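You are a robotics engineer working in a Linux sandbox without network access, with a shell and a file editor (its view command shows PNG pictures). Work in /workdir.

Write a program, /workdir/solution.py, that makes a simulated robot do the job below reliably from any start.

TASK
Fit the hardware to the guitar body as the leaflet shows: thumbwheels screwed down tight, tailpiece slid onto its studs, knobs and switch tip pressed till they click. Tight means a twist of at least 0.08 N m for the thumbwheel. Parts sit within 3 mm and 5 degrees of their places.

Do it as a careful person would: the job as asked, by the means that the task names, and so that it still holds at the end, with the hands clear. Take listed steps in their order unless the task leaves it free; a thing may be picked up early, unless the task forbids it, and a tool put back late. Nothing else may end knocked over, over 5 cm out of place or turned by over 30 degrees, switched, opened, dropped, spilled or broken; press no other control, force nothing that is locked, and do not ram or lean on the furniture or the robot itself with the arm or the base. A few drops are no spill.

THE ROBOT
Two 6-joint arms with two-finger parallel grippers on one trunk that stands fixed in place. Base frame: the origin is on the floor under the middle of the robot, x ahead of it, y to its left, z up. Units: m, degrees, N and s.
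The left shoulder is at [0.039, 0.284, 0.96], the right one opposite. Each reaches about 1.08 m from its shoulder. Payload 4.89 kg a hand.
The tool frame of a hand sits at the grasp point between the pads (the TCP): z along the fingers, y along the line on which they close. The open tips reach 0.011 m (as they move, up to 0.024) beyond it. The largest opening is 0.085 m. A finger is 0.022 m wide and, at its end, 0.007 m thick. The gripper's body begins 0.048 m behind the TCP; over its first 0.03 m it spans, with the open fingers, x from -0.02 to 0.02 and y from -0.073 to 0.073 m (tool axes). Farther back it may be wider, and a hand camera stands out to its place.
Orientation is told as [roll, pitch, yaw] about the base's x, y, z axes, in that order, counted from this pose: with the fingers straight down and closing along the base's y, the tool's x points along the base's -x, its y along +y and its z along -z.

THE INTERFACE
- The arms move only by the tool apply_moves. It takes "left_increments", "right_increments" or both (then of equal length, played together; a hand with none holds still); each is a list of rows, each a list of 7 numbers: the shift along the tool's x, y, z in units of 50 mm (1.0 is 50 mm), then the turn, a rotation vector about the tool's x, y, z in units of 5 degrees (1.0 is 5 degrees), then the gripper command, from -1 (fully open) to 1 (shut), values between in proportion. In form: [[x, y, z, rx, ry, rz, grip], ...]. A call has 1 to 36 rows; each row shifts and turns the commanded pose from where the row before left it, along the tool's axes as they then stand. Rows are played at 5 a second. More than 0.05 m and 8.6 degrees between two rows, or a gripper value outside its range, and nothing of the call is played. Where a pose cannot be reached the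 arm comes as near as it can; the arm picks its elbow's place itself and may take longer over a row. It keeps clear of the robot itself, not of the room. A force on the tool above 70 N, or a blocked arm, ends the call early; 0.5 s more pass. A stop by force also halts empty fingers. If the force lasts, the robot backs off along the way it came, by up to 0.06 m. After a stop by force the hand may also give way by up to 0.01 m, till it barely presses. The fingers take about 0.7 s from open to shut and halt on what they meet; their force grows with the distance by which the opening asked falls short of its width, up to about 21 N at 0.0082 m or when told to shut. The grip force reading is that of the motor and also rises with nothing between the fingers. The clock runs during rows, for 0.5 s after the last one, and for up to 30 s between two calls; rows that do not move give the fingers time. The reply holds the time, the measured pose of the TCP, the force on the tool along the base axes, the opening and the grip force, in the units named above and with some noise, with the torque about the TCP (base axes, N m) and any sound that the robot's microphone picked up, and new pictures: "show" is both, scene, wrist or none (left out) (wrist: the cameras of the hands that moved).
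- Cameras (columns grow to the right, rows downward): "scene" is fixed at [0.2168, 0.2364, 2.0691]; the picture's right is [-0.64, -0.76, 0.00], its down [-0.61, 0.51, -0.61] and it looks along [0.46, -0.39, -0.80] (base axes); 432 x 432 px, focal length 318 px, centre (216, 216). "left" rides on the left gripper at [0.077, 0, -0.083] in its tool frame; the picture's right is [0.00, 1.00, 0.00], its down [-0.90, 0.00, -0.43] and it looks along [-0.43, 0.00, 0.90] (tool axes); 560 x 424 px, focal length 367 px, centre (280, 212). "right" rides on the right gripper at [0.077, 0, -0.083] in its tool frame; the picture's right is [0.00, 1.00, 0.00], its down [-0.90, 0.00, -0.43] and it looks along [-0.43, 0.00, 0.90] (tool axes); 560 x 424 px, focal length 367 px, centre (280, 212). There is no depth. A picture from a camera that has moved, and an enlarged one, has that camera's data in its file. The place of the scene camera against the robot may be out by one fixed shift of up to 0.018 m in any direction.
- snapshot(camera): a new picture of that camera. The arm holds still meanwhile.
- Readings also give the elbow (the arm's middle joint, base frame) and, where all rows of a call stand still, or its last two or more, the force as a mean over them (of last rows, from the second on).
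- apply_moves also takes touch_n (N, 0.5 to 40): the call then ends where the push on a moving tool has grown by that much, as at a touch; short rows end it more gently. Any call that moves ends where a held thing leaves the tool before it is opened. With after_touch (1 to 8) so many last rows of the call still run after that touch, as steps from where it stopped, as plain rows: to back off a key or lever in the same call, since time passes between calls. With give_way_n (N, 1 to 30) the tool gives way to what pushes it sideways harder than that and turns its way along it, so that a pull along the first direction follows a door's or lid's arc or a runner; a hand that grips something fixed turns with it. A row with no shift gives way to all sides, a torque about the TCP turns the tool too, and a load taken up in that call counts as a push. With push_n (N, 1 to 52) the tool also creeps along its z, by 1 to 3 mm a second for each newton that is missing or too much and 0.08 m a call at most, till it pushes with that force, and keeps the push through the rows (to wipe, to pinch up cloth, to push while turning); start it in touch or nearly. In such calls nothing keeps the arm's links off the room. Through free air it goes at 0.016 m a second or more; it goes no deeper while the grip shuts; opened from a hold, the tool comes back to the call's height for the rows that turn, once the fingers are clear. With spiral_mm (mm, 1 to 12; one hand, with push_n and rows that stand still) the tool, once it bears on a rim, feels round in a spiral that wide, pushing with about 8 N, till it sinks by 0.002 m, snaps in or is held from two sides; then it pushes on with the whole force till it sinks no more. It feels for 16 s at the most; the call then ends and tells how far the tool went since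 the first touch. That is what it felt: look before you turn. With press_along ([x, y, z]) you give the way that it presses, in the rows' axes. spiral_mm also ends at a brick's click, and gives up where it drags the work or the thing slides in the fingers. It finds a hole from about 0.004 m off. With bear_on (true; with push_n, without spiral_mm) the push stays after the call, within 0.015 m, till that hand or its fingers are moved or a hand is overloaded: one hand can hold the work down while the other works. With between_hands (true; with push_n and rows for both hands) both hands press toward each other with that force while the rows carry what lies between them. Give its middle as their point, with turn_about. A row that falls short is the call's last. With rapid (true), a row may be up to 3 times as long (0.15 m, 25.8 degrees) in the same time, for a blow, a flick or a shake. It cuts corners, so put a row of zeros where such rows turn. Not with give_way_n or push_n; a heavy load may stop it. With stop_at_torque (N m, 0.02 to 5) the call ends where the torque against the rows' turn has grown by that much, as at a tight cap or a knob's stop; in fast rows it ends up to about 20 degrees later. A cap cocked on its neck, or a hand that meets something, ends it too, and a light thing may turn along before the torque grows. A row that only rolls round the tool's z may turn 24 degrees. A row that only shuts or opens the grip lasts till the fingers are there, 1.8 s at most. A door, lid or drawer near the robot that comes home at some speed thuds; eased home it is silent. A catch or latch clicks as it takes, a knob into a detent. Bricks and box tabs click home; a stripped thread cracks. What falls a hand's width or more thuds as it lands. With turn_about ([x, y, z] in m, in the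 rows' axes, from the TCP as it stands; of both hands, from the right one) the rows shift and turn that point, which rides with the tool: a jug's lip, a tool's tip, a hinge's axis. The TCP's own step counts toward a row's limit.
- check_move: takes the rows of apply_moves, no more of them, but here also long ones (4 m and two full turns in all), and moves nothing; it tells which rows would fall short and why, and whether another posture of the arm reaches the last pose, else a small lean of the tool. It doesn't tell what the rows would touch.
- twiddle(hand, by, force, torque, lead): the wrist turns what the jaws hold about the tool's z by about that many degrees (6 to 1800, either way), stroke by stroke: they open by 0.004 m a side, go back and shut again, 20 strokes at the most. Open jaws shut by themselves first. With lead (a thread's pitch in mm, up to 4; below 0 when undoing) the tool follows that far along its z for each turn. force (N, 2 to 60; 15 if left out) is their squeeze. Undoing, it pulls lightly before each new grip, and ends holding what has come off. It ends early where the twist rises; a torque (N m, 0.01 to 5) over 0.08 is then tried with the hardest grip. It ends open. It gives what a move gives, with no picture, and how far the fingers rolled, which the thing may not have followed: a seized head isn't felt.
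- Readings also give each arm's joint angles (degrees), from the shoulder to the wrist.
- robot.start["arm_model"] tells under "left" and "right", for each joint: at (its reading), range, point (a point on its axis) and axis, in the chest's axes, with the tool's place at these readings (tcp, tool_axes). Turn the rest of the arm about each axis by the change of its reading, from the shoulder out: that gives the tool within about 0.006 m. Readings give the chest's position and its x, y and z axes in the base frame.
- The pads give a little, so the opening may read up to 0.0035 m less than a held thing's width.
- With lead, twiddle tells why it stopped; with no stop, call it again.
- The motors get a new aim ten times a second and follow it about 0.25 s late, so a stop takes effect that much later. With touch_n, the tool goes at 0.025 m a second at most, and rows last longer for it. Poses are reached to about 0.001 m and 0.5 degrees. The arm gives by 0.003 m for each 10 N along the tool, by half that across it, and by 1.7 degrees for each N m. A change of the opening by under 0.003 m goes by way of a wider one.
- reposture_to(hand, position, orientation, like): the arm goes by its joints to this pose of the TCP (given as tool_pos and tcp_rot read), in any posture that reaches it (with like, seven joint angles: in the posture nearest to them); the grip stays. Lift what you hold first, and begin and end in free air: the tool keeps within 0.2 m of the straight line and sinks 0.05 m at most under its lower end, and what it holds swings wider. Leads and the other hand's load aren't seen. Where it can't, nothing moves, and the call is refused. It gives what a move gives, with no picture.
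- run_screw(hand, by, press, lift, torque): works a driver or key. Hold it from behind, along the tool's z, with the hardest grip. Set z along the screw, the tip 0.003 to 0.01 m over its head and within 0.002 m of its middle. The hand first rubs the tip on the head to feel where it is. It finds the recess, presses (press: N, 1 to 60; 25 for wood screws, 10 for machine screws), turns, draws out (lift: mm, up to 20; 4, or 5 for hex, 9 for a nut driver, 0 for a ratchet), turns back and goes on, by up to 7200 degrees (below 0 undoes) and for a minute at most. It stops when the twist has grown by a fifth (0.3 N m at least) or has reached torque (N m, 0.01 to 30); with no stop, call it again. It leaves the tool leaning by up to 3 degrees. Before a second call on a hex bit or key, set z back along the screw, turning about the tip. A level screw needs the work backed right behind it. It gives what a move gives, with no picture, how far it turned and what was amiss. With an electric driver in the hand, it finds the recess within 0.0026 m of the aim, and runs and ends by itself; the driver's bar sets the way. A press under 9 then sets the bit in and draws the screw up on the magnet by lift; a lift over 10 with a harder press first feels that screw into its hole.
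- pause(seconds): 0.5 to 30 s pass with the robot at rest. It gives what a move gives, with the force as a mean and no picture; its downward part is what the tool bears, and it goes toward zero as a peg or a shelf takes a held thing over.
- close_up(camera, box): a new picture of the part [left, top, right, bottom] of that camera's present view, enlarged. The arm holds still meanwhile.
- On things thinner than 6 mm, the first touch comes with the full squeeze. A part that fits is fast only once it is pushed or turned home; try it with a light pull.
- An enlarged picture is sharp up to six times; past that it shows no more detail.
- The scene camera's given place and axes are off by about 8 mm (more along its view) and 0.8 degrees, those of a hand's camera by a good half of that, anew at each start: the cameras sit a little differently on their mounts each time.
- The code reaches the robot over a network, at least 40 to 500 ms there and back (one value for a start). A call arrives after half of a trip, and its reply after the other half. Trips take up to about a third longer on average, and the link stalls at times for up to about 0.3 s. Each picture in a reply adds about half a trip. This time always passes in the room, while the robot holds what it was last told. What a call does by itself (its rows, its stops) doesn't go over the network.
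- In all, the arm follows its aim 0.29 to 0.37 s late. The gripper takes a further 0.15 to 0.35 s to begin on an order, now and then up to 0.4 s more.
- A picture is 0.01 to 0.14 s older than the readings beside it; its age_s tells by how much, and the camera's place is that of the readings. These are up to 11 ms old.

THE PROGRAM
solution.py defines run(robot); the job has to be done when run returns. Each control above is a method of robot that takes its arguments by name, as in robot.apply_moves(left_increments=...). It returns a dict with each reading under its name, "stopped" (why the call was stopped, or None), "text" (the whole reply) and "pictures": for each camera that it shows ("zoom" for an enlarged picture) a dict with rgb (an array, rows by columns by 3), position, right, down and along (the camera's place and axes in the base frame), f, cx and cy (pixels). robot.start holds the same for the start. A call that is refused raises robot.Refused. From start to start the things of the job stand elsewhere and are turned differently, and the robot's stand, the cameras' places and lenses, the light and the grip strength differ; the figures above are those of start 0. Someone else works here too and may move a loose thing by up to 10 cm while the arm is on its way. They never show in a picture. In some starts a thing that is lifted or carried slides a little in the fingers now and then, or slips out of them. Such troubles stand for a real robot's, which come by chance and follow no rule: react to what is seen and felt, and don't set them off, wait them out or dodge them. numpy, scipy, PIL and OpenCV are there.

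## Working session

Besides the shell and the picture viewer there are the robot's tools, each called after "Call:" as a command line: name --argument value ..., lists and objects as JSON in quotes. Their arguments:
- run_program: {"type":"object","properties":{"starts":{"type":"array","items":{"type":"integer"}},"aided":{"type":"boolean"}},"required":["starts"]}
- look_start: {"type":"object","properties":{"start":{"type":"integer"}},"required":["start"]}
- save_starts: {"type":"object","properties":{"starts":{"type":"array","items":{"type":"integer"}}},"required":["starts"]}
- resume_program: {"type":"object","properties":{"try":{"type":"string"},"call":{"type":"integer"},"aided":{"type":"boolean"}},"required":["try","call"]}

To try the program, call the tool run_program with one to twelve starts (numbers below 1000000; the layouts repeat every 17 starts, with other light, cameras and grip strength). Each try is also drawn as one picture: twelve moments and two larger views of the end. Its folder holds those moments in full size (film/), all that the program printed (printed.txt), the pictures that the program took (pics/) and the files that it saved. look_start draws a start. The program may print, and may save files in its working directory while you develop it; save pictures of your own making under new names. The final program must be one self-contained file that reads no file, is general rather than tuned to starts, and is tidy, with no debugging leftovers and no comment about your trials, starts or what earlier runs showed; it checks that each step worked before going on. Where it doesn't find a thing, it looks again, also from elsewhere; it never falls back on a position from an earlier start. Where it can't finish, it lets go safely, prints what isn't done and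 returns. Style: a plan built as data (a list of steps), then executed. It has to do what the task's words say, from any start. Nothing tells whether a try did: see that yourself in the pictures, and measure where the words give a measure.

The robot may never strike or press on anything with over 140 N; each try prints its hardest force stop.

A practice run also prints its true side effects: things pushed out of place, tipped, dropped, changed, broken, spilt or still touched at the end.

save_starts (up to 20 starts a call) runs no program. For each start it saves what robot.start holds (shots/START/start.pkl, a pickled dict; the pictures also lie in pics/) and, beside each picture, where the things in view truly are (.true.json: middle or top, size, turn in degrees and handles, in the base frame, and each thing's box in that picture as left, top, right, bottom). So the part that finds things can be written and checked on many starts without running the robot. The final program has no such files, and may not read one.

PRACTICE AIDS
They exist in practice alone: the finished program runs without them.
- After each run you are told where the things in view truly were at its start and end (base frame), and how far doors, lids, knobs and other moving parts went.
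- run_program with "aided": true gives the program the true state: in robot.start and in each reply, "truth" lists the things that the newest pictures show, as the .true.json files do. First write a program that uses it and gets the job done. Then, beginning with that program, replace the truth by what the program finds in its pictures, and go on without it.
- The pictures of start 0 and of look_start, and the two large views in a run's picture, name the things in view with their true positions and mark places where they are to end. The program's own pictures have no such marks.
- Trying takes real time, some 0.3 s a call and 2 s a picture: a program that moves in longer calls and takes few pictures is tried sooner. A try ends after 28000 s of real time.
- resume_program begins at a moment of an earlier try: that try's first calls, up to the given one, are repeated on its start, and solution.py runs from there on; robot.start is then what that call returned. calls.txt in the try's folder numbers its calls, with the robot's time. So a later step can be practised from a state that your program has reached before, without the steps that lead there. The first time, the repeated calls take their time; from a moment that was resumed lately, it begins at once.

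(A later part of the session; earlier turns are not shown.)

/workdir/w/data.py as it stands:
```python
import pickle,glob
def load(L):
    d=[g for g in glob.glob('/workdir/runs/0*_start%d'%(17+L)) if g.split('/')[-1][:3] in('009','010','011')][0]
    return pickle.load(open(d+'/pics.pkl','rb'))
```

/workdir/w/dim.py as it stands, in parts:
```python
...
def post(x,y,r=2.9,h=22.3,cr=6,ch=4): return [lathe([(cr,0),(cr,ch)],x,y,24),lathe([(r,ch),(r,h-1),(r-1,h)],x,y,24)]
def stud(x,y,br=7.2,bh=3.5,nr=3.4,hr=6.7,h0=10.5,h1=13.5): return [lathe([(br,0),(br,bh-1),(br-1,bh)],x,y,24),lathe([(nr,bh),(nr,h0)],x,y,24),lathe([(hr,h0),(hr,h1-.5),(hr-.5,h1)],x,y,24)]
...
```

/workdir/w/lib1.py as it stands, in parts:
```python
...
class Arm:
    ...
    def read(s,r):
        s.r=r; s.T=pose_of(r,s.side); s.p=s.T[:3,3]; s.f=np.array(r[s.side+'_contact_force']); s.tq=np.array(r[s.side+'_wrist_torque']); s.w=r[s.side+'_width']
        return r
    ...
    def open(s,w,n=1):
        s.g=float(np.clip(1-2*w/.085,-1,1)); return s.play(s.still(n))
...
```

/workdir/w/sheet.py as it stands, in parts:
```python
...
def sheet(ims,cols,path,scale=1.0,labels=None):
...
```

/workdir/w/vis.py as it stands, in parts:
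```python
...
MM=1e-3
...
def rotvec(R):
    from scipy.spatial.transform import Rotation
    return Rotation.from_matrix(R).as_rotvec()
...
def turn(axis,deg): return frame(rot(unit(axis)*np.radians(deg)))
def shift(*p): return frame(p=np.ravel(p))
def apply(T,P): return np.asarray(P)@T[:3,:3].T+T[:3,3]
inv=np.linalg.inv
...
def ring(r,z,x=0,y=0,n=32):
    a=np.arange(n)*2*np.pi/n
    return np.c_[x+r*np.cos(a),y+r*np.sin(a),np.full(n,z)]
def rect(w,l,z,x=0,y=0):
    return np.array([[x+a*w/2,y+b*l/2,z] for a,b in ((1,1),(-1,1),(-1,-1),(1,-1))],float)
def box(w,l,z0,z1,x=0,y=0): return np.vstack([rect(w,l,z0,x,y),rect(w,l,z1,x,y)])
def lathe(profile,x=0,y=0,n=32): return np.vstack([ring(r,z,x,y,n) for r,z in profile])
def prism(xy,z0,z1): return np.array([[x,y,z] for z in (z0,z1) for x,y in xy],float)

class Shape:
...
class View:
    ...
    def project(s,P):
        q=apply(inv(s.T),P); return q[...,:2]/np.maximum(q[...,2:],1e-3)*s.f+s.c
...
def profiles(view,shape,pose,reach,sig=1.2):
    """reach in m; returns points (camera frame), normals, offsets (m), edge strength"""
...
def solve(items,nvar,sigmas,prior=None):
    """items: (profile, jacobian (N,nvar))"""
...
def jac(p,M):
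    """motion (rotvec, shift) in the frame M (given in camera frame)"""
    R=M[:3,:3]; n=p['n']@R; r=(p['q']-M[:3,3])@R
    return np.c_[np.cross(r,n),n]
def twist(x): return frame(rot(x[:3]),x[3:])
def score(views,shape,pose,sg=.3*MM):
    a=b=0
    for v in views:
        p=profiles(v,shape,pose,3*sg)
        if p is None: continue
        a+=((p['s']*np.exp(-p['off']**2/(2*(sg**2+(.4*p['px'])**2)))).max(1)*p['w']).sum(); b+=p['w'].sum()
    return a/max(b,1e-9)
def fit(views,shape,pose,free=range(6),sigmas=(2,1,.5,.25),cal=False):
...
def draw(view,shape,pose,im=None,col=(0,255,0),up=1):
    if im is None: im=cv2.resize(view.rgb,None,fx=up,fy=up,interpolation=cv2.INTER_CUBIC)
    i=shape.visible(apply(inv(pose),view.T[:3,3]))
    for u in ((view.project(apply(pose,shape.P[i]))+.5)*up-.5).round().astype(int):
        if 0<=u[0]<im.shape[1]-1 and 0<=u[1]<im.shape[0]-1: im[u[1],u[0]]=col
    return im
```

View /workdir/w/v0.png

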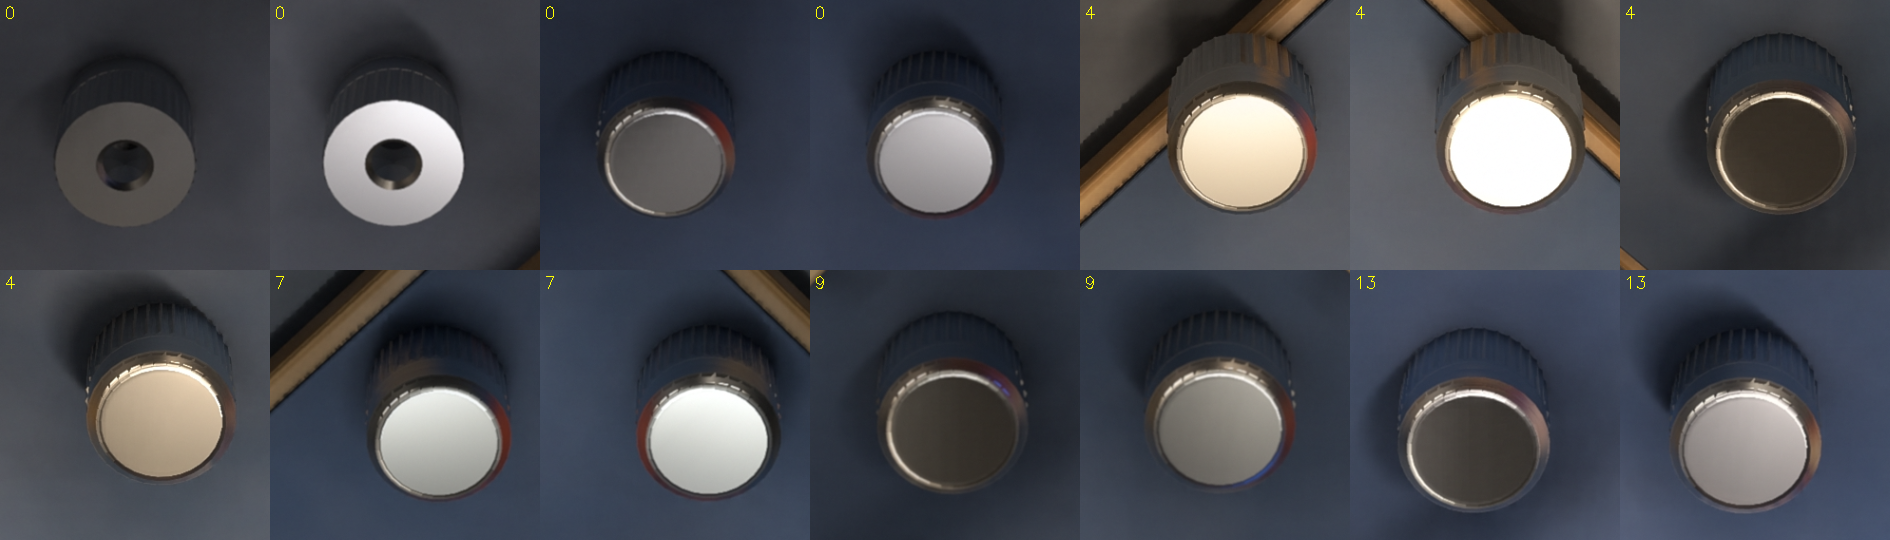

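View /workdir/w/v1.png

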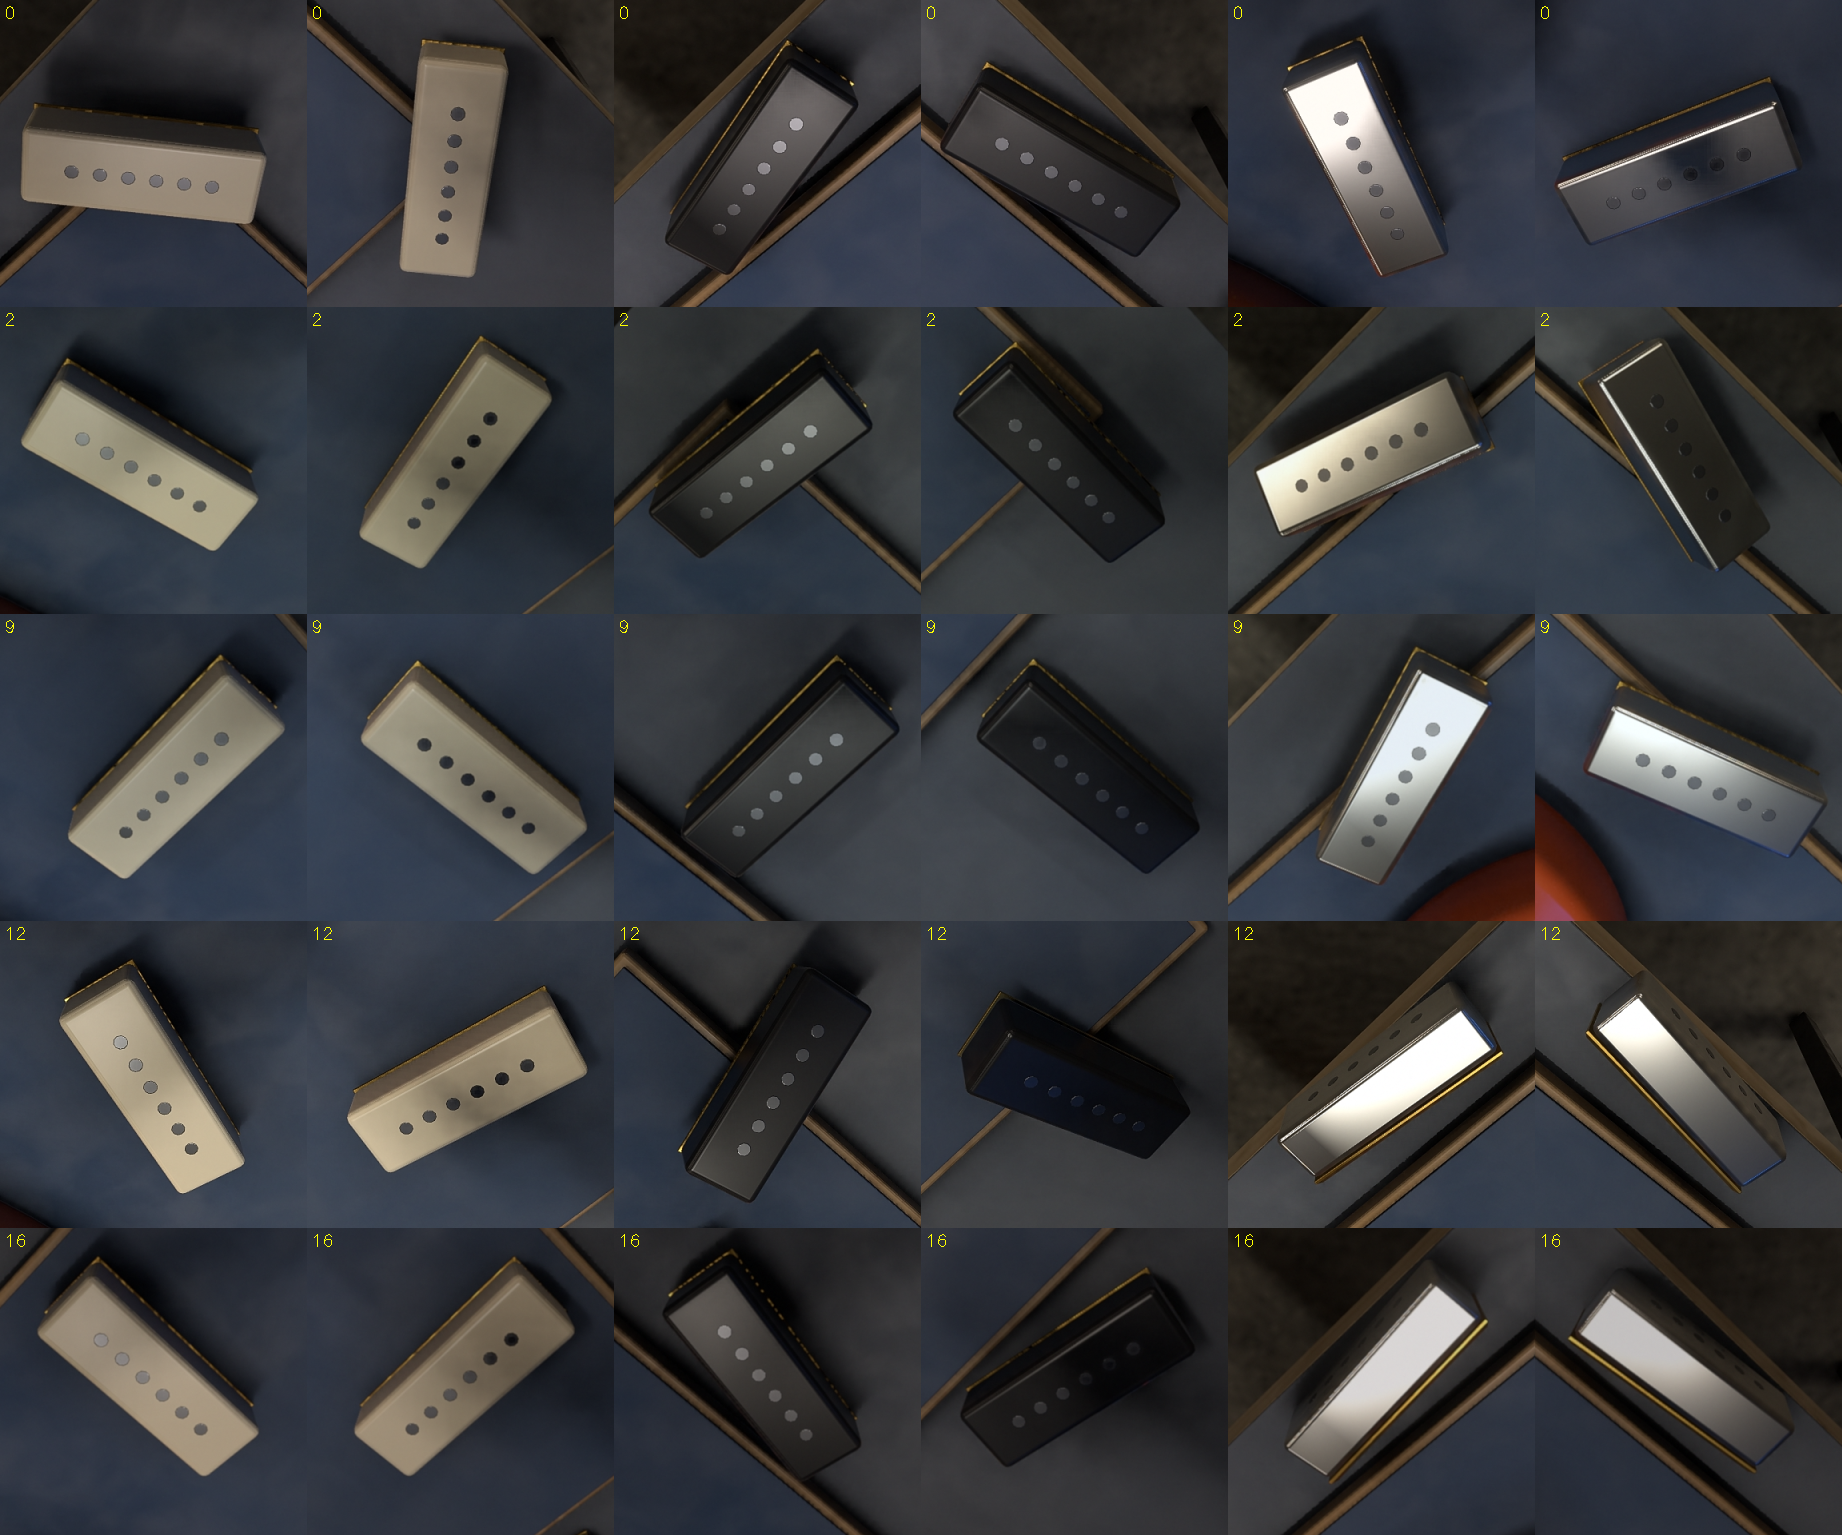

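```bash
cd /workdir/w; cat > c1.py <<'E'
from dim import *
from data import *
import time
def guitar():
    s=[]
    for y in(-37,37): s+=post(-110,y,2.8,21.7,5.9,3.8)
    for y in(-41,41): s+=stud(-160,y,7,2.9,3,6.3,10.8,13.3)
    for x,y in((-127,-105),(-192,-98)): s+=[lathe([(2.9,3.1),(2.9,13.5),(1.7,14.7)],x,y,24)]
    s+=[lathe([(16.1,0),(16.1,1.2)],68,90,48),lathe([(5.5,1.2),(5.5,7.1)],68,90),lathe([(2,7.1),(2,16.4),(1,17.4)],68,90,20)]
    return Shape(s,[rect(31.5,87.3,0,x) for x in(-48,0,48)],2)
G=guitar()
def gtrue(o):
    w=max([t for t in o[0]['truth'] if t['name']=='thumbwheel'],key=lambda t:t['centre'][1])['centre']
    return shift(w[0]+.18,w[1]+.27-.057,.7957)@turn(Z,-90)
if __name__=='__main__':
  out={}
  for L in range(17):
    o=load(L); g=gtrue(o)
    for side in('right','left'):
        fix=[np.eye(4)]; V=[View(p,fix) for p in o if p['name']=='cal' and p['side']==side]
        t=time.time(); q=fit(V,G,g,(2,3,4,5),(3,3,2,2,1,1,.5,.3,.3),True)
        d=inv(g)@q
        print(L,side,(d[:3,3]*1e3).round(2),np.degrees(rotvec(d[:3,:3])).round(2),'fix',(fix[0][:3,3]*1e3).round(1),np.degrees(rotvec(fix[0][:3,:3])).round(2),'%.2f'%score(V,G,q),'%.1f'%(time.time()-t),V[0].f)
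        fit(V,G,g,(),(1,.5,.3,.3),True); out[L,side]=fix
  pickle.dump(out,open('fix.pkl','wb'))
E
python3 c1.py
```

```text
Traceback (most recent call last):
  File "/workdir/w/c1.py", line 18, in <module>
    o=load(L); g=gtrue(o)
                 ~~~~~^^^
  File "/workdir/w/c1.py", line 13, in gtrue
    w=max([t for t in o[0]['truth'] if t['name']=='thumbwheel'],key=lambda t:t['centre'][1])['centre']
      ~~~^^^^^^^^^^^^^^^^^^^^^^^^^^^^^^^^^^^^^^^^^^^^^^^^^^^^^^^^^^^^^^^^^^^^^^^^^^^^^^^^^^^
ValueError: max() iterable argument is empty
```

```bash
cd /workdir/w; cat >> data.py <<'E'
import numpy as np,json
def truths(L):
    """union of all truth lists of a layout (later ones win)"""
    T=[]
    lists=[json.load(open(f)) for f in glob.glob('/workdir/shots/%d/pics/*.true.json'%L)]
    lists=[l if isinstance(l,list) else l.get('things',l) for l in lists]
    for l in lists+[p['truth'] for p in load(L)]:
        for t in l:
            if 'centre' not in t: continue
            T=[u for u in T if not(u['name']==t['name'] and (t['name'] not in('dome knob','thumbwheel') or np.linalg.norm(np.subtract(u['centre'],t['centre']))<.02))]+[t]
    return T
E
ls ../shots/3/pics; head -c 600 ../shots/3/pics/*scene.true.json; echo
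sed -i 's/def gtrue(o):/def gtrue(L):/; s/for t in o\[0\]\[.truth.\]/for t in truths(L)/; s/g=gtrue(o)/g=gtrue(L)/' c1.py; python3 c1.py
```

```text
000_left.json
000_left.png
000_left.true.json
000_right.json
000_right.png
000_right.true.json
000_scene.json
000_scene.png
000_scene.true.json
{"time_s": 0.0, "things": [{"name": "cream pickup", "centre": [0.621, 0.374, 0.767], "size": [0.03, 0.086, 0.026], "yaw": 55.0, "tilt": 0, "foot_top_z": [0.754, 0.78], "box": [182, 353, 196, 377]}, {"name": "black pickup", "centre": [0.728, 0.476, 0.762], "size": [0.03, 0.086, 0.026], "yaw": -131.0, "tilt": 15, "foot_top_z": [0.739, 0.784], "box": [147, 362, 161, 387]}, {"name": "silver pickup", "centre": [0.785, 0.357, 0.767], "size": [0.03, 0.086, 0.026], "yaw": -112.0, "tilt": 0, "foot_top_z": [0.754, 0.78], "box": [152, 330, 168, 351]}, {"name": "saddle bridge", "centre": [0.887, -0.234, 0
0 right [0.21 0.02 0.43] [0.  0.  0.2] fix [  1.3  -1.  -11.9] [-0.24  0.04  0.09] 0.39 0.5 366.8
0 left [-0.05  0.67 -1.69] [0.   0.   0.01] fix [ 3.3 -3.1  7. ] [ 0.35  0.18 -0.22] 0.49 0.5 366.8
1 right [ 0.28  0.14 -0.81] [ 0.    0.   -0.29] fix [-2.2 -0.1 -2.7] [-0.16 -0.63  0.3 ] 0.44 0.5 366.8
1 left [ 0.4   0.03 -0.97] [ 0.    0.   -0.11] fix [ 3.6 -2.5 -3.5] [-0.01 -0.66 -0.18] 0.41 0.5 366.8
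2 right [ 0.08  0.07 -0.45] [ 0.    0.   -0.22] fix [-0.9 -0.4  0.1] [-0.08 -0.39  0.25] 0.48 0.5 366.8
2 left [-0.01  0.18 -0.9 ] [ 0.    0.   -0.14] fix [ 3.4 -1.1  2.7] [-0.4   0.16  0.26] 0.42 0.5 366.8
3 right [ 0.13 -0.78 -0.1 ] [ 0.    0.   -0.52] fix [-4.4 -3.9 12.1] [-0.51 -0.33  0.44] 0.50 0.5 366.8
3 left [ 0.11 -0.09  0.22] [0.  0.  0.1] fix [7.1 4.  2.1] [ 0.04 -0.35  0.48] 0.47 0.5 366.8
4 right [ 0.38  0.24 -1.69] [0.   0.   0.21] fix [-4.   0.6  7.1] [-0.05  0.04 -0.13] 0.43 0.6 366.8
4 left [ 0.41  0.04 -0.93] [0.   0.   0.02] fix [ 1.8 -3.7 -3.7] [-0.37  0.2  -0.03] 0.43 0.6 366.8
5 right [ 0.16 -0.6  -0.05] [ 0.    0.   -0.41] fix [ 4.2 -1.7 -6.1] [-0.3  -0.77 -0.05] 0.48 0.5 366.8
5 left [ 0.17 -0.35 -1.16] [ 0.    0.   -0.25] fix [ 3.1 -4.2  2.6] [-0.8  -0.64  0.12] 0.39 0.6 366.8
6 right [ 0.41 -0.39  0.7 ] [ 0.    0.   -0.22] fix [ 2.4  3.  -2. ] [-0.51 -0.31 -0.07] 0.45 0.5 366.8
6 left [ 0.04  0.08 -0.24] [0.   0.   0.09] fix [-3.4  1.7  3.5] [ 0.   -0.55 -0.49] 0.46 0.5 366.8
7 right [ 0.63 -0.43 -0.61] [ 0.    0.   -0.29] fix [-2.5 -3.1 -1. ] [-0.43 -0.69 -0.09] 0.41 0.5 366.8
7 left [ 0.3  -0.12 -0.78] [0.   0.   0.12] fix [-1.6 -7.6  1.9] [-0.21 -0.73 -0.01] 0.41 0.5 366.8
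8 right [-0.09 -0.31 -0.45] [ 0.    0.   -0.32] fix [-0.4 -4.7  0.1] [ 0.11 -0.7   0.12] 0.46 0.5 366.8
8 left [-0.18  0.17 -0.24] [ 0.    0.   -0.02] fix [-0.9  0.2  5.2] [-0.68  0.26  0.1 ] 0.44 0.5 366.8
9 right [ 0.36 -0.26 -0.14] [ 0.    0.   -0.42] fix [0.  1.2 7.3] [ 0.26 -0.29  0.78] 0.37 0.5 366.8
9 left [ 0.28 -0.29  0.4 ] [ 0.   0.  -0.3] fix [-5.4 -2.4  4.2] [-0.26 -0.25 -0.37] 0.41 0.5 366.8
10 right [ 0.44  0.09 -0.6 ] [ 0.    0.   -0.15] fix [-1.   2.9  8.3] [-0.35 -0.04  0.12] 0.49 0.4 366.8
10 left [0.39 0.16 0.36] [0.   0.   0.28] fix [-3.8  2.4  2.3] [ 0.3   0.07 -0.56] 0.49 0.5 366.8
11 right [-0.11 -0.29 -0.2 ] [ 0.    0.   -0.11] fix [2.2 2.7 1.7] [-0.29 -0.35 -0.01] 0.44 0.5 366.8
11 left [-0.07  0.33 -1.16] [0.   0.   0.29] fix [ 0.5 -4.7  2.7] [ 0.08 -0.03 -0.38] 0.48 0.5 366.8
12 right [ 0.52 -0.11 -0.83] [ 0.    0.   -0.23] fix [-0.3  5.  -5.4] [-0.24  0.04 -0.1 ] 0.44 0.5 366.8
12 left [ 0.45 -0.01 -0.03] [ 0.    0.   -0.21] fix [-0.9 -1.7  2.7] [ 0.39 -0.16  0.39] 0.48 0.6 366.8
13 right [ 0.12 -0.2  -0.58] [ 0.    0.   -0.27] fix [ 1.5 -2.3  8.9] [ 0.07 -0.12  0.05] 0.43 0.5 366.8
13 left [ 0.13  0.43 -0.55] [0.   0.   0.36] fix [-0.6  1.6  2.5] [-0.19  0.47 -0.01] 0.42 0.5 366.8
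14 right [ 0.18 -0.02 -1.2 ] [ 0.    0.   -0.04] fix [ 5.  -0.2  4.3] [-0.39 -0.57  0.01] 0.38 0.5 366.8
14 left [ 0.01  0.22 -0.39] [0.   0.   0.36] fix [-1.4 -0.4  5.3] [-0.14  0.38 -0.43] 0.45 0.6 366.8
15 right [ 0.39 -0.11 -0.31] [0.   0.   0.02] fix [ 5.4 -1.2  1.6] [-0.33 -0.39 -0.38] 0.44 0.5 366.8
15 left [ 0.28 -0.36 -1.1 ] [ 0.   0.  -0.3] fix [ 1.9 -4.4 -8.1] [ 0.24  0.36 -0.12] 0.39 0.5 366.8
16 right [ 0.11  0.05 -0.44] [ 0.    0.   -0.09] fix [-1.5 -1.1 -4.9] [-0.13 -0.18  0.14] 0.48 0.5 366.8
16 left [ 0.27 -0.24 -0.66] [ 0.    0.   -0.34] fix [2.2 3.1 4.1] [-0.13 -0.56  0.28] 0.40 0.5 366.8
```

```bash
cd /workdir/w; cat > c2.py <<'E'
from c1 import *
F=pickle.load(open('fix.pkl','rb'))
for L in range(0,17,1):
    o=load(L); g=gtrue(L); row=[]
    for side in('right','left'):
        fix=[F[L,side][0].copy()]; V=[View(p,fix) for p in o if p['name'] in('cal','over') and p['side']==side]; k=1; q=g.copy()
        for sg in(1,.5,.5,.3,.3,.3):
            items=[]
            for v in V:
                p=profiles(v,G,q,3*sg*MM)
                if p is None: continue
                items.append((p,np.c_[jac(p,inv(v.T)@q)[:,2:],-jac(p,np.eye(4)),(p['n'][:,:2]*p['q'][:,:2]).sum(1)]))
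            x,A=solve(items,11,[sg*MM]*8,(np.eye(11)*1e2,np.zeros(11)))
            q=q@twist(np.r_[0,0,x[:4]]); fix[0]=fix[0]@twist(x[4:10]); k*=1+x[10]
            for v in V: v.f*=1+x[10]
        d=inv(g)@q
        row+=[(d[:3,3]*1e3).round(2),np.degrees(rotvec(d[:3,:3]))[2].round(2),(fix[0][2,3]*1e3).round(1),'k %.4f'%k,'|']
    print(L,*row)
E
python3 c2.py
```

```text
0 [ 0.05  0.2  -0.7 ] 0.04 -10.5 k 0.9995 | [-0.11  0.55 -1.03] 0.04 6.2 k 1.0009 |
1 [ 0.29  0.39 -0.45] 0.02 -1.9 k 0.9943 | [ 0.38  0.24 -0.99] 0.07 -3.8 k 1.0020 |
2 [ 0.05  0.34 -0.59] -0.01 0.2 k 1.0008 | [-0.04  0.34 -0.66] 0.05 1.8 k 1.0043 |
3 [ 0.13 -0.29  0.2 ] 0.01 12.8 k 0.9946 | [ 0.09 -0.12  0.11] 0.03 1.4 k 1.0042 |
4 [ 0.36  0.   -1.34] 0.05 7.3 k 0.9970 | [ 0.38  0.05 -0.66] 0.07 -4.2 k 1.0016 |
5 [ 0.16 -0.2  -0.08] -0.06 -5.7 k 0.9977 | [ 0.16 -0.07 -1.02] 0.01 1.9 k 1.0035 |
6 [ 0.39 -0.07  0.68] 0.07 -1.1 k 0.9949 | [ 0.01  0.09 -0.14] 0.09 3.9 k 0.9977 |
7 [ 0.59 -0.05 -0.57] 0.06 0.2 k 0.9936 | [ 0.26 -0.12 -0.64] 0.09 1.3 k 1.0032 |
8 [-0.11  0.16 -0.19] 0.13 0.3 k 0.9972 | [-0.2   0.22 -0.14] 0.02 4.5 k 1.0035 |
9 [ 0.36  0.2  -0.07] 0.06 7.7 k 0.9973 | [0.26 0.04 0.67] 0.03 4.1 k 0.9994 |
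10 [ 0.45  0.2  -0.37] 0.01 7.9 k 1.0008 | [ 0.38 -0.01  0.24] 0.06 2.7 k 0.9987 |
11 [-0.13 -0.03 -0.37] 0.07 1.8 k 1.0000 | [-0.11  0.03 -0.77] 0.05 2.2 k 1.0006 |
12 [ 0.51  0.11 -0.23] 0.09 -4.9 k 0.9947 | [0.42 0.25 0.24] 0.06 2.3 k 1.0008 |
13 [ 0.09  0.17 -0.52] 0.05 9.3 k 0.9974 | [ 0.15  0.17 -0.69] 0.03 1.3 k 1.0071 |
14 [ 0.15  0.11 -1.26] 0.05 4.9 k 0.9976 | [ 0.   -0.11 -0.38] -0.0 4.4 k 1.0048 |
15 [ 0.38 -0.13 -0.01] 0.06 2.1 k 0.9955 | [ 0.3   0.03 -1.12] 0.06 -8.0 k 0.9999 |
16 [ 0.11  0.12 -0.32] -0.02 -5.4 k 1.0026 | [ 0.25  0.17 -0.63] 0.01 2.6 k 1.0085 |
```

```bash
cd /workdir/w; cat > c3.py <<'E'
from c1 import *
F=pickle.load(open('fix.pkl','rb')); GQ={}
for L in range(17):
    o=load(L); g=gtrue(L); g[2,3]=.7955
    for side in('right','left'):
        V=[View(p,F[L,side]) for p in o if p['name'] in('cal','over') and p['side']==side]
        GQ[L,side]=fit(V,G,g,(3,4),(1,.5,.5,.3,.3,.3),True)
pickle.dump(F,open('fix.pkl','wb'))
E
python3 c3.py; cat > parts.py <<'E'
from dim import *
from data import *
import inspect
F=pickle.load(open('/workdir/w/fix.pkl','rb'))
def instances(name):
    out=[]
    for L in range(17):
        o=load(L); ps=[p for p in o if p['name']==name]
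        for a,b in zip(ps[::2],ps[1::2]):
            V=[View(p,F[L,p['side']]) for p in(a,b)]
            ts=[t for t in truths(L) if t['name']==name]
            t=min(ts,key=lambda t:np.linalg.norm(V[1].project(np.array(t['centre']))-[280,212]))
            if np.linalg.norm(V[0].project(np.array(t['centre']))-[280,212])<60: out.append(dict(L=L,views=V,t=t))
    return out
def upright(t): return shift(*t['centre'])@turn(Z,t['yaw'])@shift(0,0,-t['size'][2]/2)
def multitune(make,I,keys=None,steps=(.4,.2,.1),par=None,free=(2,3,4,5)):
    par=par or {n:p.default for n,p in inspect.signature(make).parameters.items()}
    for st in steps:
        S=make(**par)
        for i in I: i['pose']=fit(i['views'],S,i['pose'],i.get('free',free),(max(st,.3)*2,max(st,.3),.25))
        ev=lambda par:(lambda S:np.mean([score(i['views'],S,i['pose'],max(.15e-3,st*.6e-3)) for i in I]))(make(**par))
        best=ev(par)
        for k in keys or par:
            for sgn in(1,-1):
                moved=False
                while True:
                    q=dict(par); q[k]=round(q[k]+sgn*st,3); s=ev(q)
                    if s<=best+1e-4: break
                    best,par,moved=s,q,True
                if moved: break
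        print(round(best,3),par,flush=True)
    return par
E
cat > c4.py <<'E'
from parts import *
def pickup(w=30,l=86,t=1,cw=29,cl=85,h=26,ch=1,pr=2.5,pp=10.2):
    return Shape([box(w,l,0,t),np.vstack([box(cw,cl,t,h-ch),rect(cw-2*ch,cl-2*ch,h)])],[ring(pr,h,0,(k-2.5)*pp,12) for k in range(6)],1.5)
ims=[]
for name in('silver pickup','cream pickup','black pickup'):
    I=[i for i in instances(name) if i['t']['tilt']==0][:9]
    for i in I: i['pose']=upright(i['t'])
    par=multitune(pickup,I,free=(2,3,4)); S=pickup(**par)
    print([round(fit(i['views'],S,i['pose'],sigmas=(.5,.3))[2,3]*1e3,1) for i in I],[round(i['pose'][2,3]*1e3,1) for i in I])
    ims+=[draw(I[k]['views'][k%2],S,I[k]['pose']) for k in(0,3,4)]
sheet(ims,3,'v0.png',1)
E
time python3 c4.py
```

```text
0.441 {'w': 29.6, 'l': 85.6, 't': 0.2, 'cw': 28.6, 'cl': 84.6, 'h': 25.6, 'ch': 1.8, 'pr': 2.5, 'pp': 10.2}Traceback (most recent call last):
  File "/workdir/w/c4.py", line 8, in <module>
    par=multitune(pickup,I,free=(2,3,4)); S=pickup(**par)
  File "/workdir/w/parts.py", line 27, in multitune
    q=dict(par); q[k]=round(q[k]+sgn*st,3); s=ev(q)
                                              ~~^^^
  File "/workdir/w/parts.py", line 21, in <lambda>
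    ev=lambda par:(lambda S:np.mean([score(i['views'],S,i['pose'],max(.15e-3,st*.6e-3)) for i in I]))(make(**par))
                                                                                                      ~~~~^^^^^^^
  File "/workdir/w/c4.py", line 3, in pickup
    return Shape([box(w,l,0,t),np.vstack([box(cw,cl,t,h-ch),rect(cw-2*ch,cl-2*ch,h)])],[ring(pr,h,0,(k-2.5)*pp,12) for k in range(6)],1.5)
  File "/workdir/w/vis.py", line 30, in __init__
    h=ConvexHull(pts); N=h.equations[:,:3]
  File "scipy/spatial/_qhull.pyx", line 2492, in scipy.spatial._qhull.ConvexHull.__init__
  File "scipy/spatial/_qhull.pyx", line 356, in scipy.spatial._qhull._Qhull.__init__
scipy.spatial._qhull.QhullError: QH6154 Qhull precision error: Initial simplex is flat (facet 1 is coplanar with the interior point)

While executing:  | qhull i Qt
Options selected for Qhull 2020.2.r 2020/08/31:
  run-id 1154584941  incidence  Qtriangulate  _pre-merge  _zero-centrum
  _max-width 86  Error-roundoff 4.8e-14  _one-merge 3.4e-13
  _near-inside 1.7e-12  Visible-distance 9.6e-14  U-max-coplanar 9.6e-14
  Width-outside 1.9e-13  _wide-facet 5.8e-13  _maxoutside 3.9e-13

The input to qhull appears to be less than 3 dimensional, or a
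computation has overflowed.

Qhull could not construct a clearly convex simplex from points:
- p3(v4):    15   -43     0
- p2(v3):   -15   -43     0
- p0(v2):    15    43     0
- p1(v1):   -15    43     0

The center point is coplanar with a facet, or a vertex is coplanar
with a neighboring facet.  The maximum round off error for
computing distances is 4.8e-14.  The center point, facets and distances
to the center point are as follows:

center point        0        0        0

facet p2 p0 p1 distance=    0
facet p3 p0 p1 distance=    0
facet p3 p2 p1 distance=    0
facet p3 p2 p0 distance=    0

These points either have a maximum or minimum x-coordinate, or
they maximize the determinant for k coordinates.  Trial points
are first selected from points that maximize a coordinate.

The min and max coordinates for each dimension are:
  0:     -14.7      14.7  difference= 29.4
  1:     -42.8      42.8  difference= 85.6
  2:         0         0  difference=    0

If the input should be full dimensional, you have several options that
may determine an initial simplex:
  - use 'QJ'  to joggle the input and make it full dimensional
  - use 'QbB' to scale the points to the unit cube
  - use 'QR0' to randomly rotate the input for different maximum points
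  - use 'Qs'  to search all points for the initial simplex
  - use 'En'  to specify a maximum roundoff error less than 4.8e-14.
  - trace execution with 'T3' to see the determinant for each point.

If the input is lower dimensional:
  - use 'QJ' to joggle the input and make it full dimensional
  - use 'Qbk:0Bk:0' to delete coordinate k from the input.  You should
    pick the coordinate with the least range.  The hull will have the
    correct topology.
  - determine the flat containing the points, rotate the points
    into a coordinate plane, and delete the other coordinates.
  - add one or more points to make the input full dimensional.


real	0m2.374s
user	0m2.348s
sys	0m0.216s
```

View /workdir/w/v0.png

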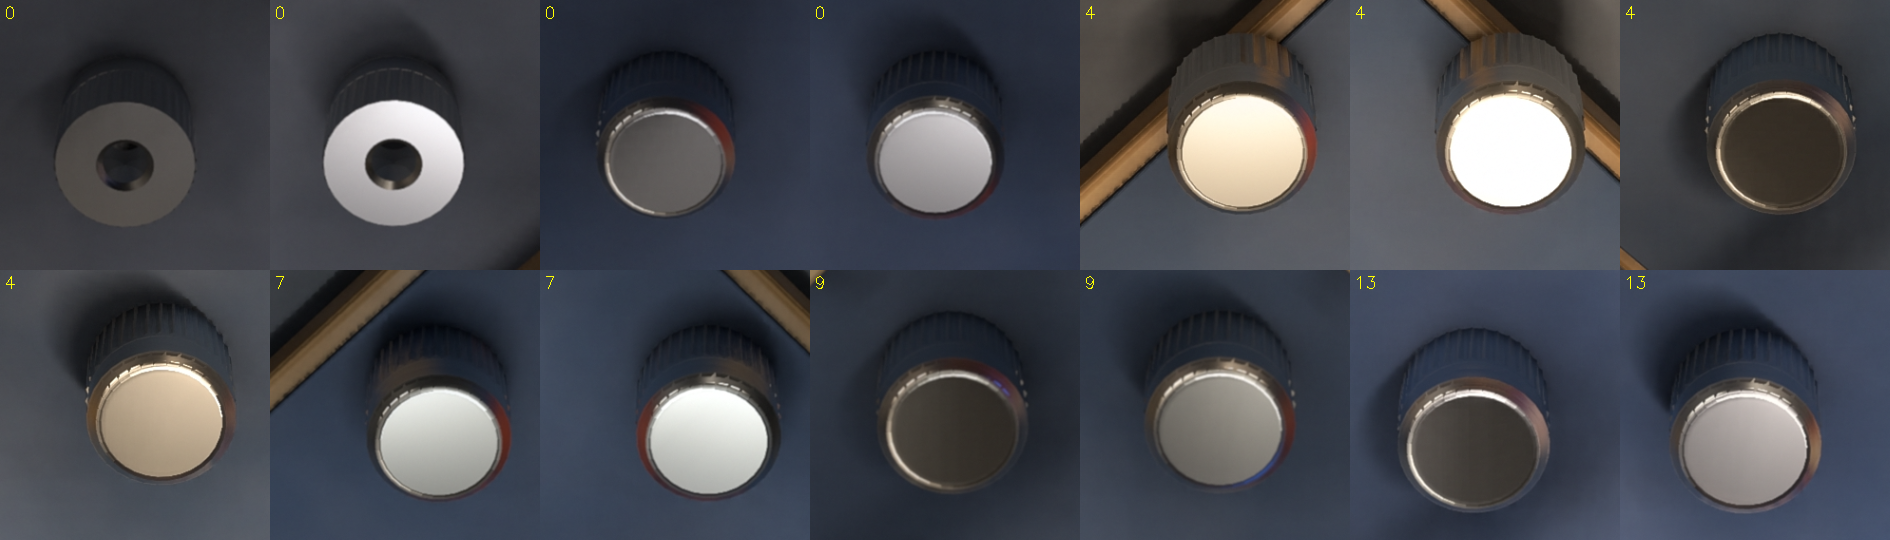

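```bash
cd /workdir/w; python3 - <<'E'
s=open('parts.py').read()
s=s.replace("q=dict(par); q[k]=round(q[k]+sgn*st,3); s=ev(q)","q=dict(par); q[k]=round(q[k]+sgn*st,3)\n                    try: s=ev(q)\n                    except Exception: s=0")
open('parts.py','w').write(s)
E
cat > c4.py <<'E'
from parts import *
def pickup(w=30,l=86,t=1.2,cw=29,cl=85,h=26,ch=1,pr=2.5,pp=10.2):
    return Shape([box(w,l,0,t),np.vstack([box(cw,cl,t,h-ch),rect(cw-2*ch,cl-2*ch,h)])],[ring(pr,h,0,(k-2.5)*pp,12) for k in range(6)],1.5)
ims=[]
for name in('silver pickup','cream pickup','black pickup'):
    I=[i for i in instances(name) if i['t']['tilt']==0][:12]
    for i in I: i['pose']=upright(i['t'])
    par=multitune(pickup,I,keys='w l cw cl h ch pr pp'.split(),free=(2,3,4)); S=pickup(**par)
    print([float(round(fit(i['views'],S,i['pose'],sigmas=(.5,.3))[2,3]*1e3,1)) for i in I],[float(round(i['pose'][2,3]*1e3,1)) for i in I])
    ims+=[draw(I[k]['views'][k%2],S,I[k]['pose']) for k in(0,3,4)]
sheet(ims,3,'v0.png',1)
E
time python3 c4.py
```

```text
0.424 {'w': 29.6, 'l': 85.6, 't': 1.2, 'cw': 28.6, 'cl': 84.2, 'h': 26, 'ch': 1.8, 'pr': 2.5, 'pp': 10.2}
0.37 {'w': 29.4, 'l': 85.8, 't': 1.2, 'cw': 28.6, 'cl': 84.4, 'h': 26, 'ch': 1.8, 'pr': 2.5, 'pp': 10.0}
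0.378 {'w': 29.3, 'l': 85.7, 't': 1.2, 'cw': 28.6, 'cl': 84.5, 'h': 26, 'ch': 1.8, 'pr': 2.6, 'pp': 10.1}
[753.5, 753.6, 753.9, 753.7, 754.3, 753.9, 739.5, 740.1, 753.6, 753.7, 754.0, 753.9] [754.0, 754.0, 754.0, 754.0, 754.0, 754.0, 740.0, 740.0, 754.0, 754.0, 754.0, 754.0]
0.472 {'w': 29.6, 'l': 85.6, 't': 1.2, 'cw': 29, 'cl': 85.4, 'h': 26, 'ch': 1, 'pr': 2.5, 'pp': 10.2}
0.407 {'w': 29.4, 'l': 85.4, 't': 1.2, 'cw': 29.2, 'cl': 85.4, 'h': 25.8, 'ch': 1.4, 'pr': 2.5, 'pp': 10.0}
0.428 {'w': 29.4, 'l': 85.4, 't': 1.2, 'cw': 29.4, 'cl': 85.6, 'h': 25.8, 'ch': 1.6, 'pr': 2.6, 'pp': 10.0}
[754.3, 740.0, 753.8, 754.1, 753.8, 754.9, 741.0, 754.5, 754.2, 752.9, 740.0, 753.7] [754.0, 740.0, 754.0, 754.0, 754.0, 754.0, 740.0, 754.0, 754.0, 754.0, 740.0, 754.0]
0.473 {'w': 29.6, 'l': 85.6, 't': 1.2, 'cw': 28.6, 'cl': 84.2, 'h': 25.6, 'ch': 1, 'pr': 2.5, 'pp': 10.2}
0.43 {'w': 29.6, 'l': 86.0, 't': 1.2, 'cw': 28.2, 'cl': 84.2, 'h': 25.6, 'ch': 1.2, 'pr': 2.5, 'pp': 10.0}
0.445 {'w': 29.6, 'l': 86.1, 't': 1.2, 'cw': 28.3, 'cl': 84.2, 'h': 25.7, 'ch': 1.2, 'pr': 2.5, 'pp': 10.0}
[740.9, 740.3, 753.4, 740.2, 754.0, 740.4, 754.3, 754.2, 739.9, 740.3, 739.9, 754.0] [740.0, 740.0, 754.0, 740.0, 754.0, 740.0, 754.0, 754.0, 740.0, 740.0, 740.0, 754.0]
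real	0m11.902s
user	0m11.515s
sys	0m0.552s
```

View /workdir/w/v0.png

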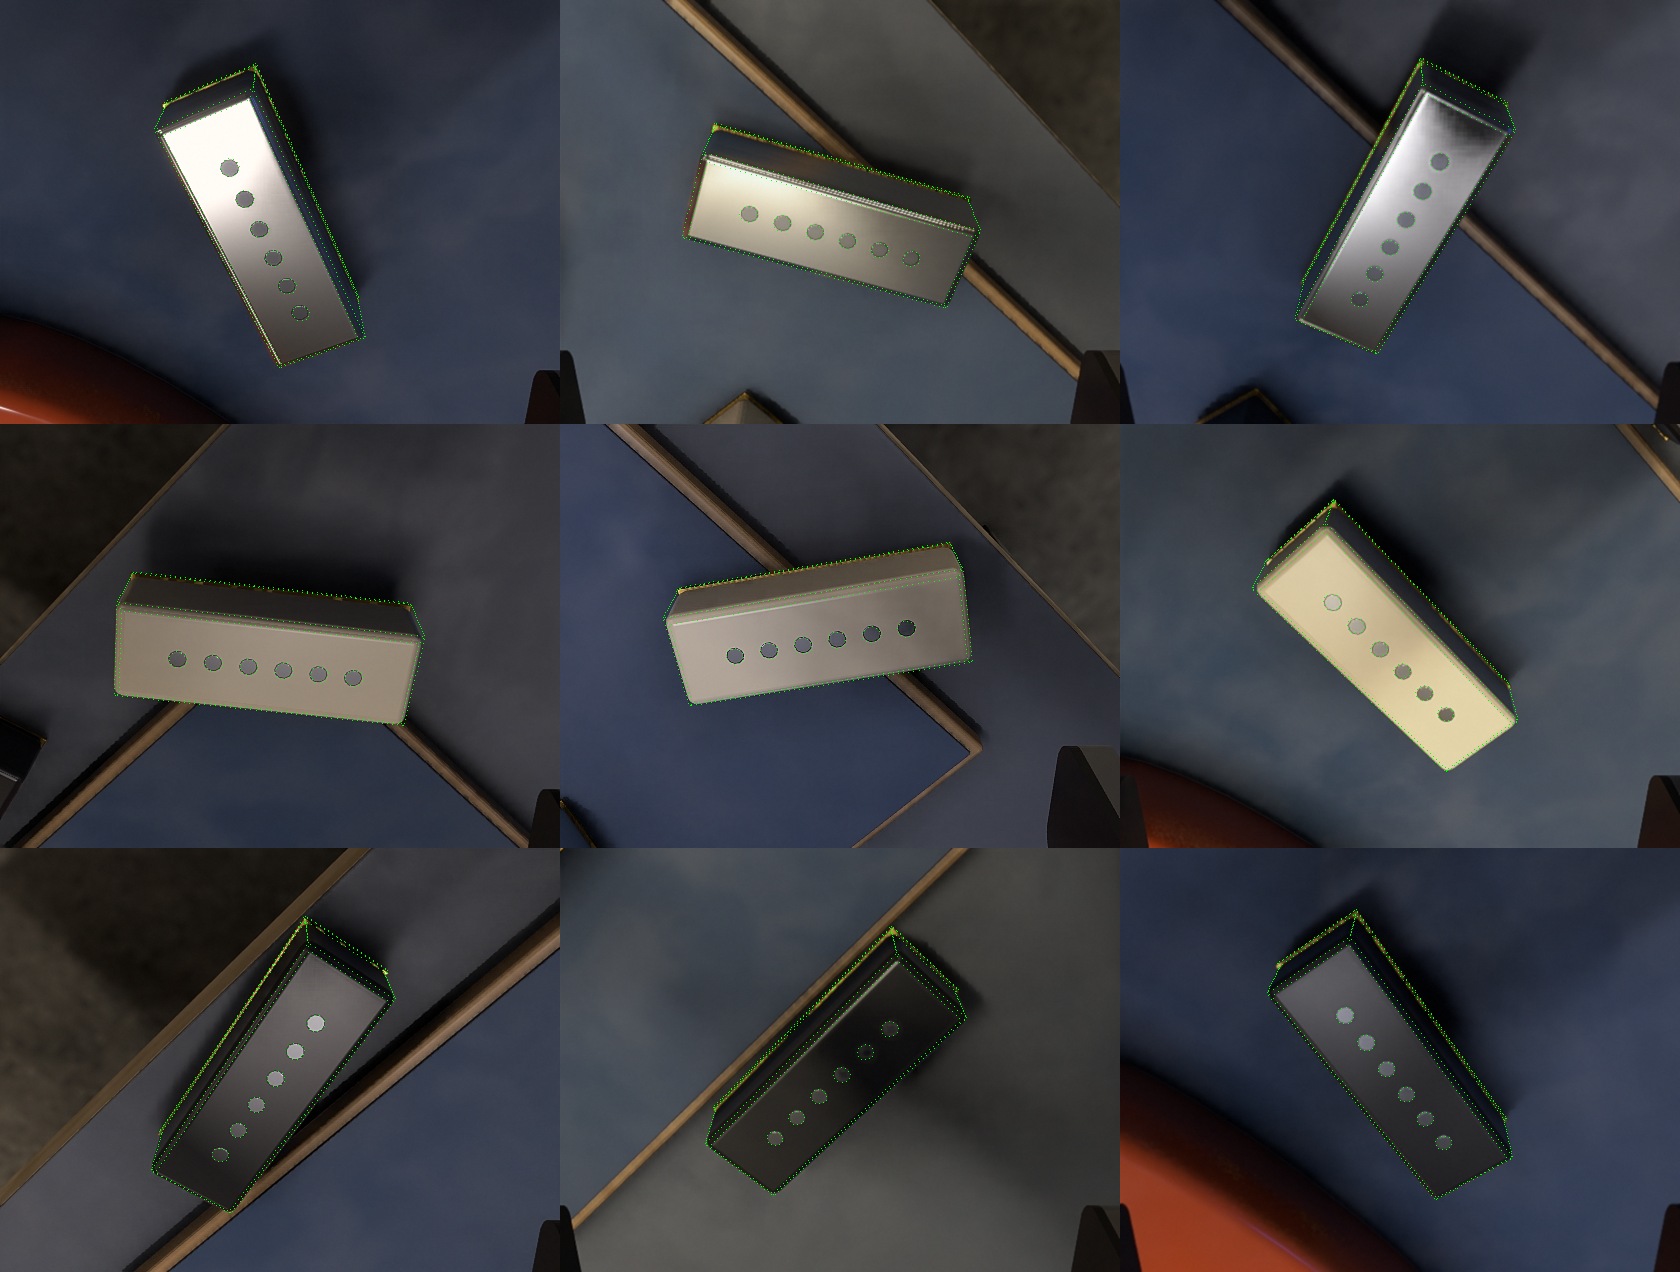

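```bash
cd /workdir/w; cat > c5.py <<'E'
from parts import *
def tail(w=17.6,bw=17,l=104,h=15,cl=65,eh=7.5,ch=1.6,back=-3.9,sl=3.6,mouth=5.3,mx=5,e0=2.2,hr=1.6,hz=8,hp=10,il=32.5):
    s=[np.vstack([rect(bw-2*ch,cl-2*ch,0),box(bw,cl,ch,h-ch),rect(bw-2*ch,cl-2*ch,h)])]
    for k in(-1,1):
        s+=[prism([(-w/2,k*il),(-w/2,k*l/2),(back,k*l/2),(back,k*il)],e0,eh),
            prism([(back,k*l/2),(w/2,k*l/2),(w/2,k*(41+mouth)),(mx,k*(41+sl)),(back,k*(41+sl))],e0,eh),
            prism([(back,k*il),(w/2,k*il),(w/2,k*(41-mouth)),(mx,k*(41-sl)),(back,k*(41-sl))],e0,eh)]
    return Shape(s,[apply(turn(Y,-90),ring(hr,bw/2,hz,(k-2.5)*hp,10)) for k in range(6)],1.2)
S=tail(); I=[i for i in instances('tailpiece') if i['t']['tilt'] in(0,90,180)]
for i in I:
    t=i['t']; c=[]
    for roll in([0] if t['tilt']==0 else [180] if t['tilt']==180 else[90,-90]):
        for yaw in(0,180):
            q=fit(i['views'],S,shift(*t['centre'])@turn(Z,t['yaw']+yaw)@turn(Y,roll)@shift(0,0,-.0075),sigmas=(2,1,.5,.3)); c.append((score(i['views'],S,q),roll,yaw,q))
    c.sort(key=lambda c:-c[0]); i['pose']=c[0][3]; i['free']=range(6); print(i['L'],[(round(float(x[0]),2),*x[1:3]) for x in c],t['size'])
par=multitune(tail,I,steps=(.4,.4,.2,.1)); S=tail(**par)
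print([(i['L'],float(round(apply(i['pose'],S.corners)[:,2].min()*1e3,1))) for i in I])
ims=[draw(i['views'][k],S,i['pose'],up=2)[170:680,260:860] for i in I[:6] for k in(0,1)]
sheet(ims,3,'v0.png',1)
E
time python3 c5.py
```

```text
0 [(0.47, 0, 0), (0.39, 0, 180)] [0.018, 0.104, 0.015]
1 [(0.18, -90, 0), (0.17, -90, 180), (0.15, 90, 180), (0.13, 90, 0)] [0.018, 0.104, 0.015]
2 [(0.47, 0, 0), (0.41, 0, 180)] [0.018, 0.104, 0.015]
3 [(0.51, 180, 180), (0.41, 180, 0)] [0.018, 0.104, 0.015]
4 [(0.2, -90, 180), (0.19, 90, 0), (0.18, -90, 0), (0.18, 90, 180)] [0.018, 0.104, 0.015]
6 [(0.48, 0, 0), (0.39, 0, 180)] [0.018, 0.104, 0.015]
7 [(0.44, 0, 0), (0.36, 0, 180)] [0.018, 0.104, 0.015]
10 [(0.55, 0, 0), (0.44, 0, 180)] [0.018, 0.104, 0.015]
12 [(0.49, 0, 0), (0.4, 0, 180)] [0.018, 0.104, 0.015]
14 [(0.4, 90, 180), (0.35, -90, 0), (0.3, -90, 180), (0.3, 90, 0)] [0.018, 0.104, 0.015]
15 [(0.51, 0, 0), (0.38, 0, 180)] [0.018, 0.104, 0.015]
0.414 {'w': 17.6, 'bw': 16.6, 'l': 104, 'h': 15, 'cl': 65.4, 'eh': 7.5, 'ch': 1.6, 'back': -3.9, 'sl': 3.6, 'mouth': 5.7, 'mx': 5, 'e0': 2.2, 'hr': 0.0, 'hz': 8, 'hp': 10, 'il': 32.5}
0.428 {'w': 17.6, 'bw': 16.6, 'l': 104, 'h': 15, 'cl': 65.4, 'eh': 7.5, 'ch': 1.6, 'back': -3.9, 'sl': 3.6, 'mouth': 5.3, 'mx': 5, 'e0': 2.2, 'hr': 0.0, 'hz': 8, 'hp': 10, 'il': 31.7}
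0.358 {'w': 17.6, 'bw': 16.6, 'l': 103.8, 'h': 15, 'cl': 65.2, 'eh': 7.5, 'ch': 1.6, 'back': -3.9, 'sl': 3.6, 'mouth': 5.3, 'mx': 5, 'e0': 2.2, 'hr': 0.0, 'hz': 8, 'hp': 10, 'il': 31.7}
0.36 {'w': 17.6, 'bw': 16.6, 'l': 103.8, 'h': 15, 'cl': 65.3, 'eh': 7.5, 'ch': 1.7, 'back': -3.9, 'sl': 3.6, 'mouth': 5.4, 'mx': 5, 'e0': 2.2, 'hr': 0.0, 'hz': 8, 'hp': 10, 'il': 31.8}
[(0, 739.9), (1, 738.6), (2, 753.5), (3, 738.6), (4, 732.4), (6, 754.0), (7, 754.1), (10, 739.5), (12, 739.0), (14, 739.1), (15, 752.9)]
real	0m14.536s
user	0m14.448s
sys	0m0.272s
```

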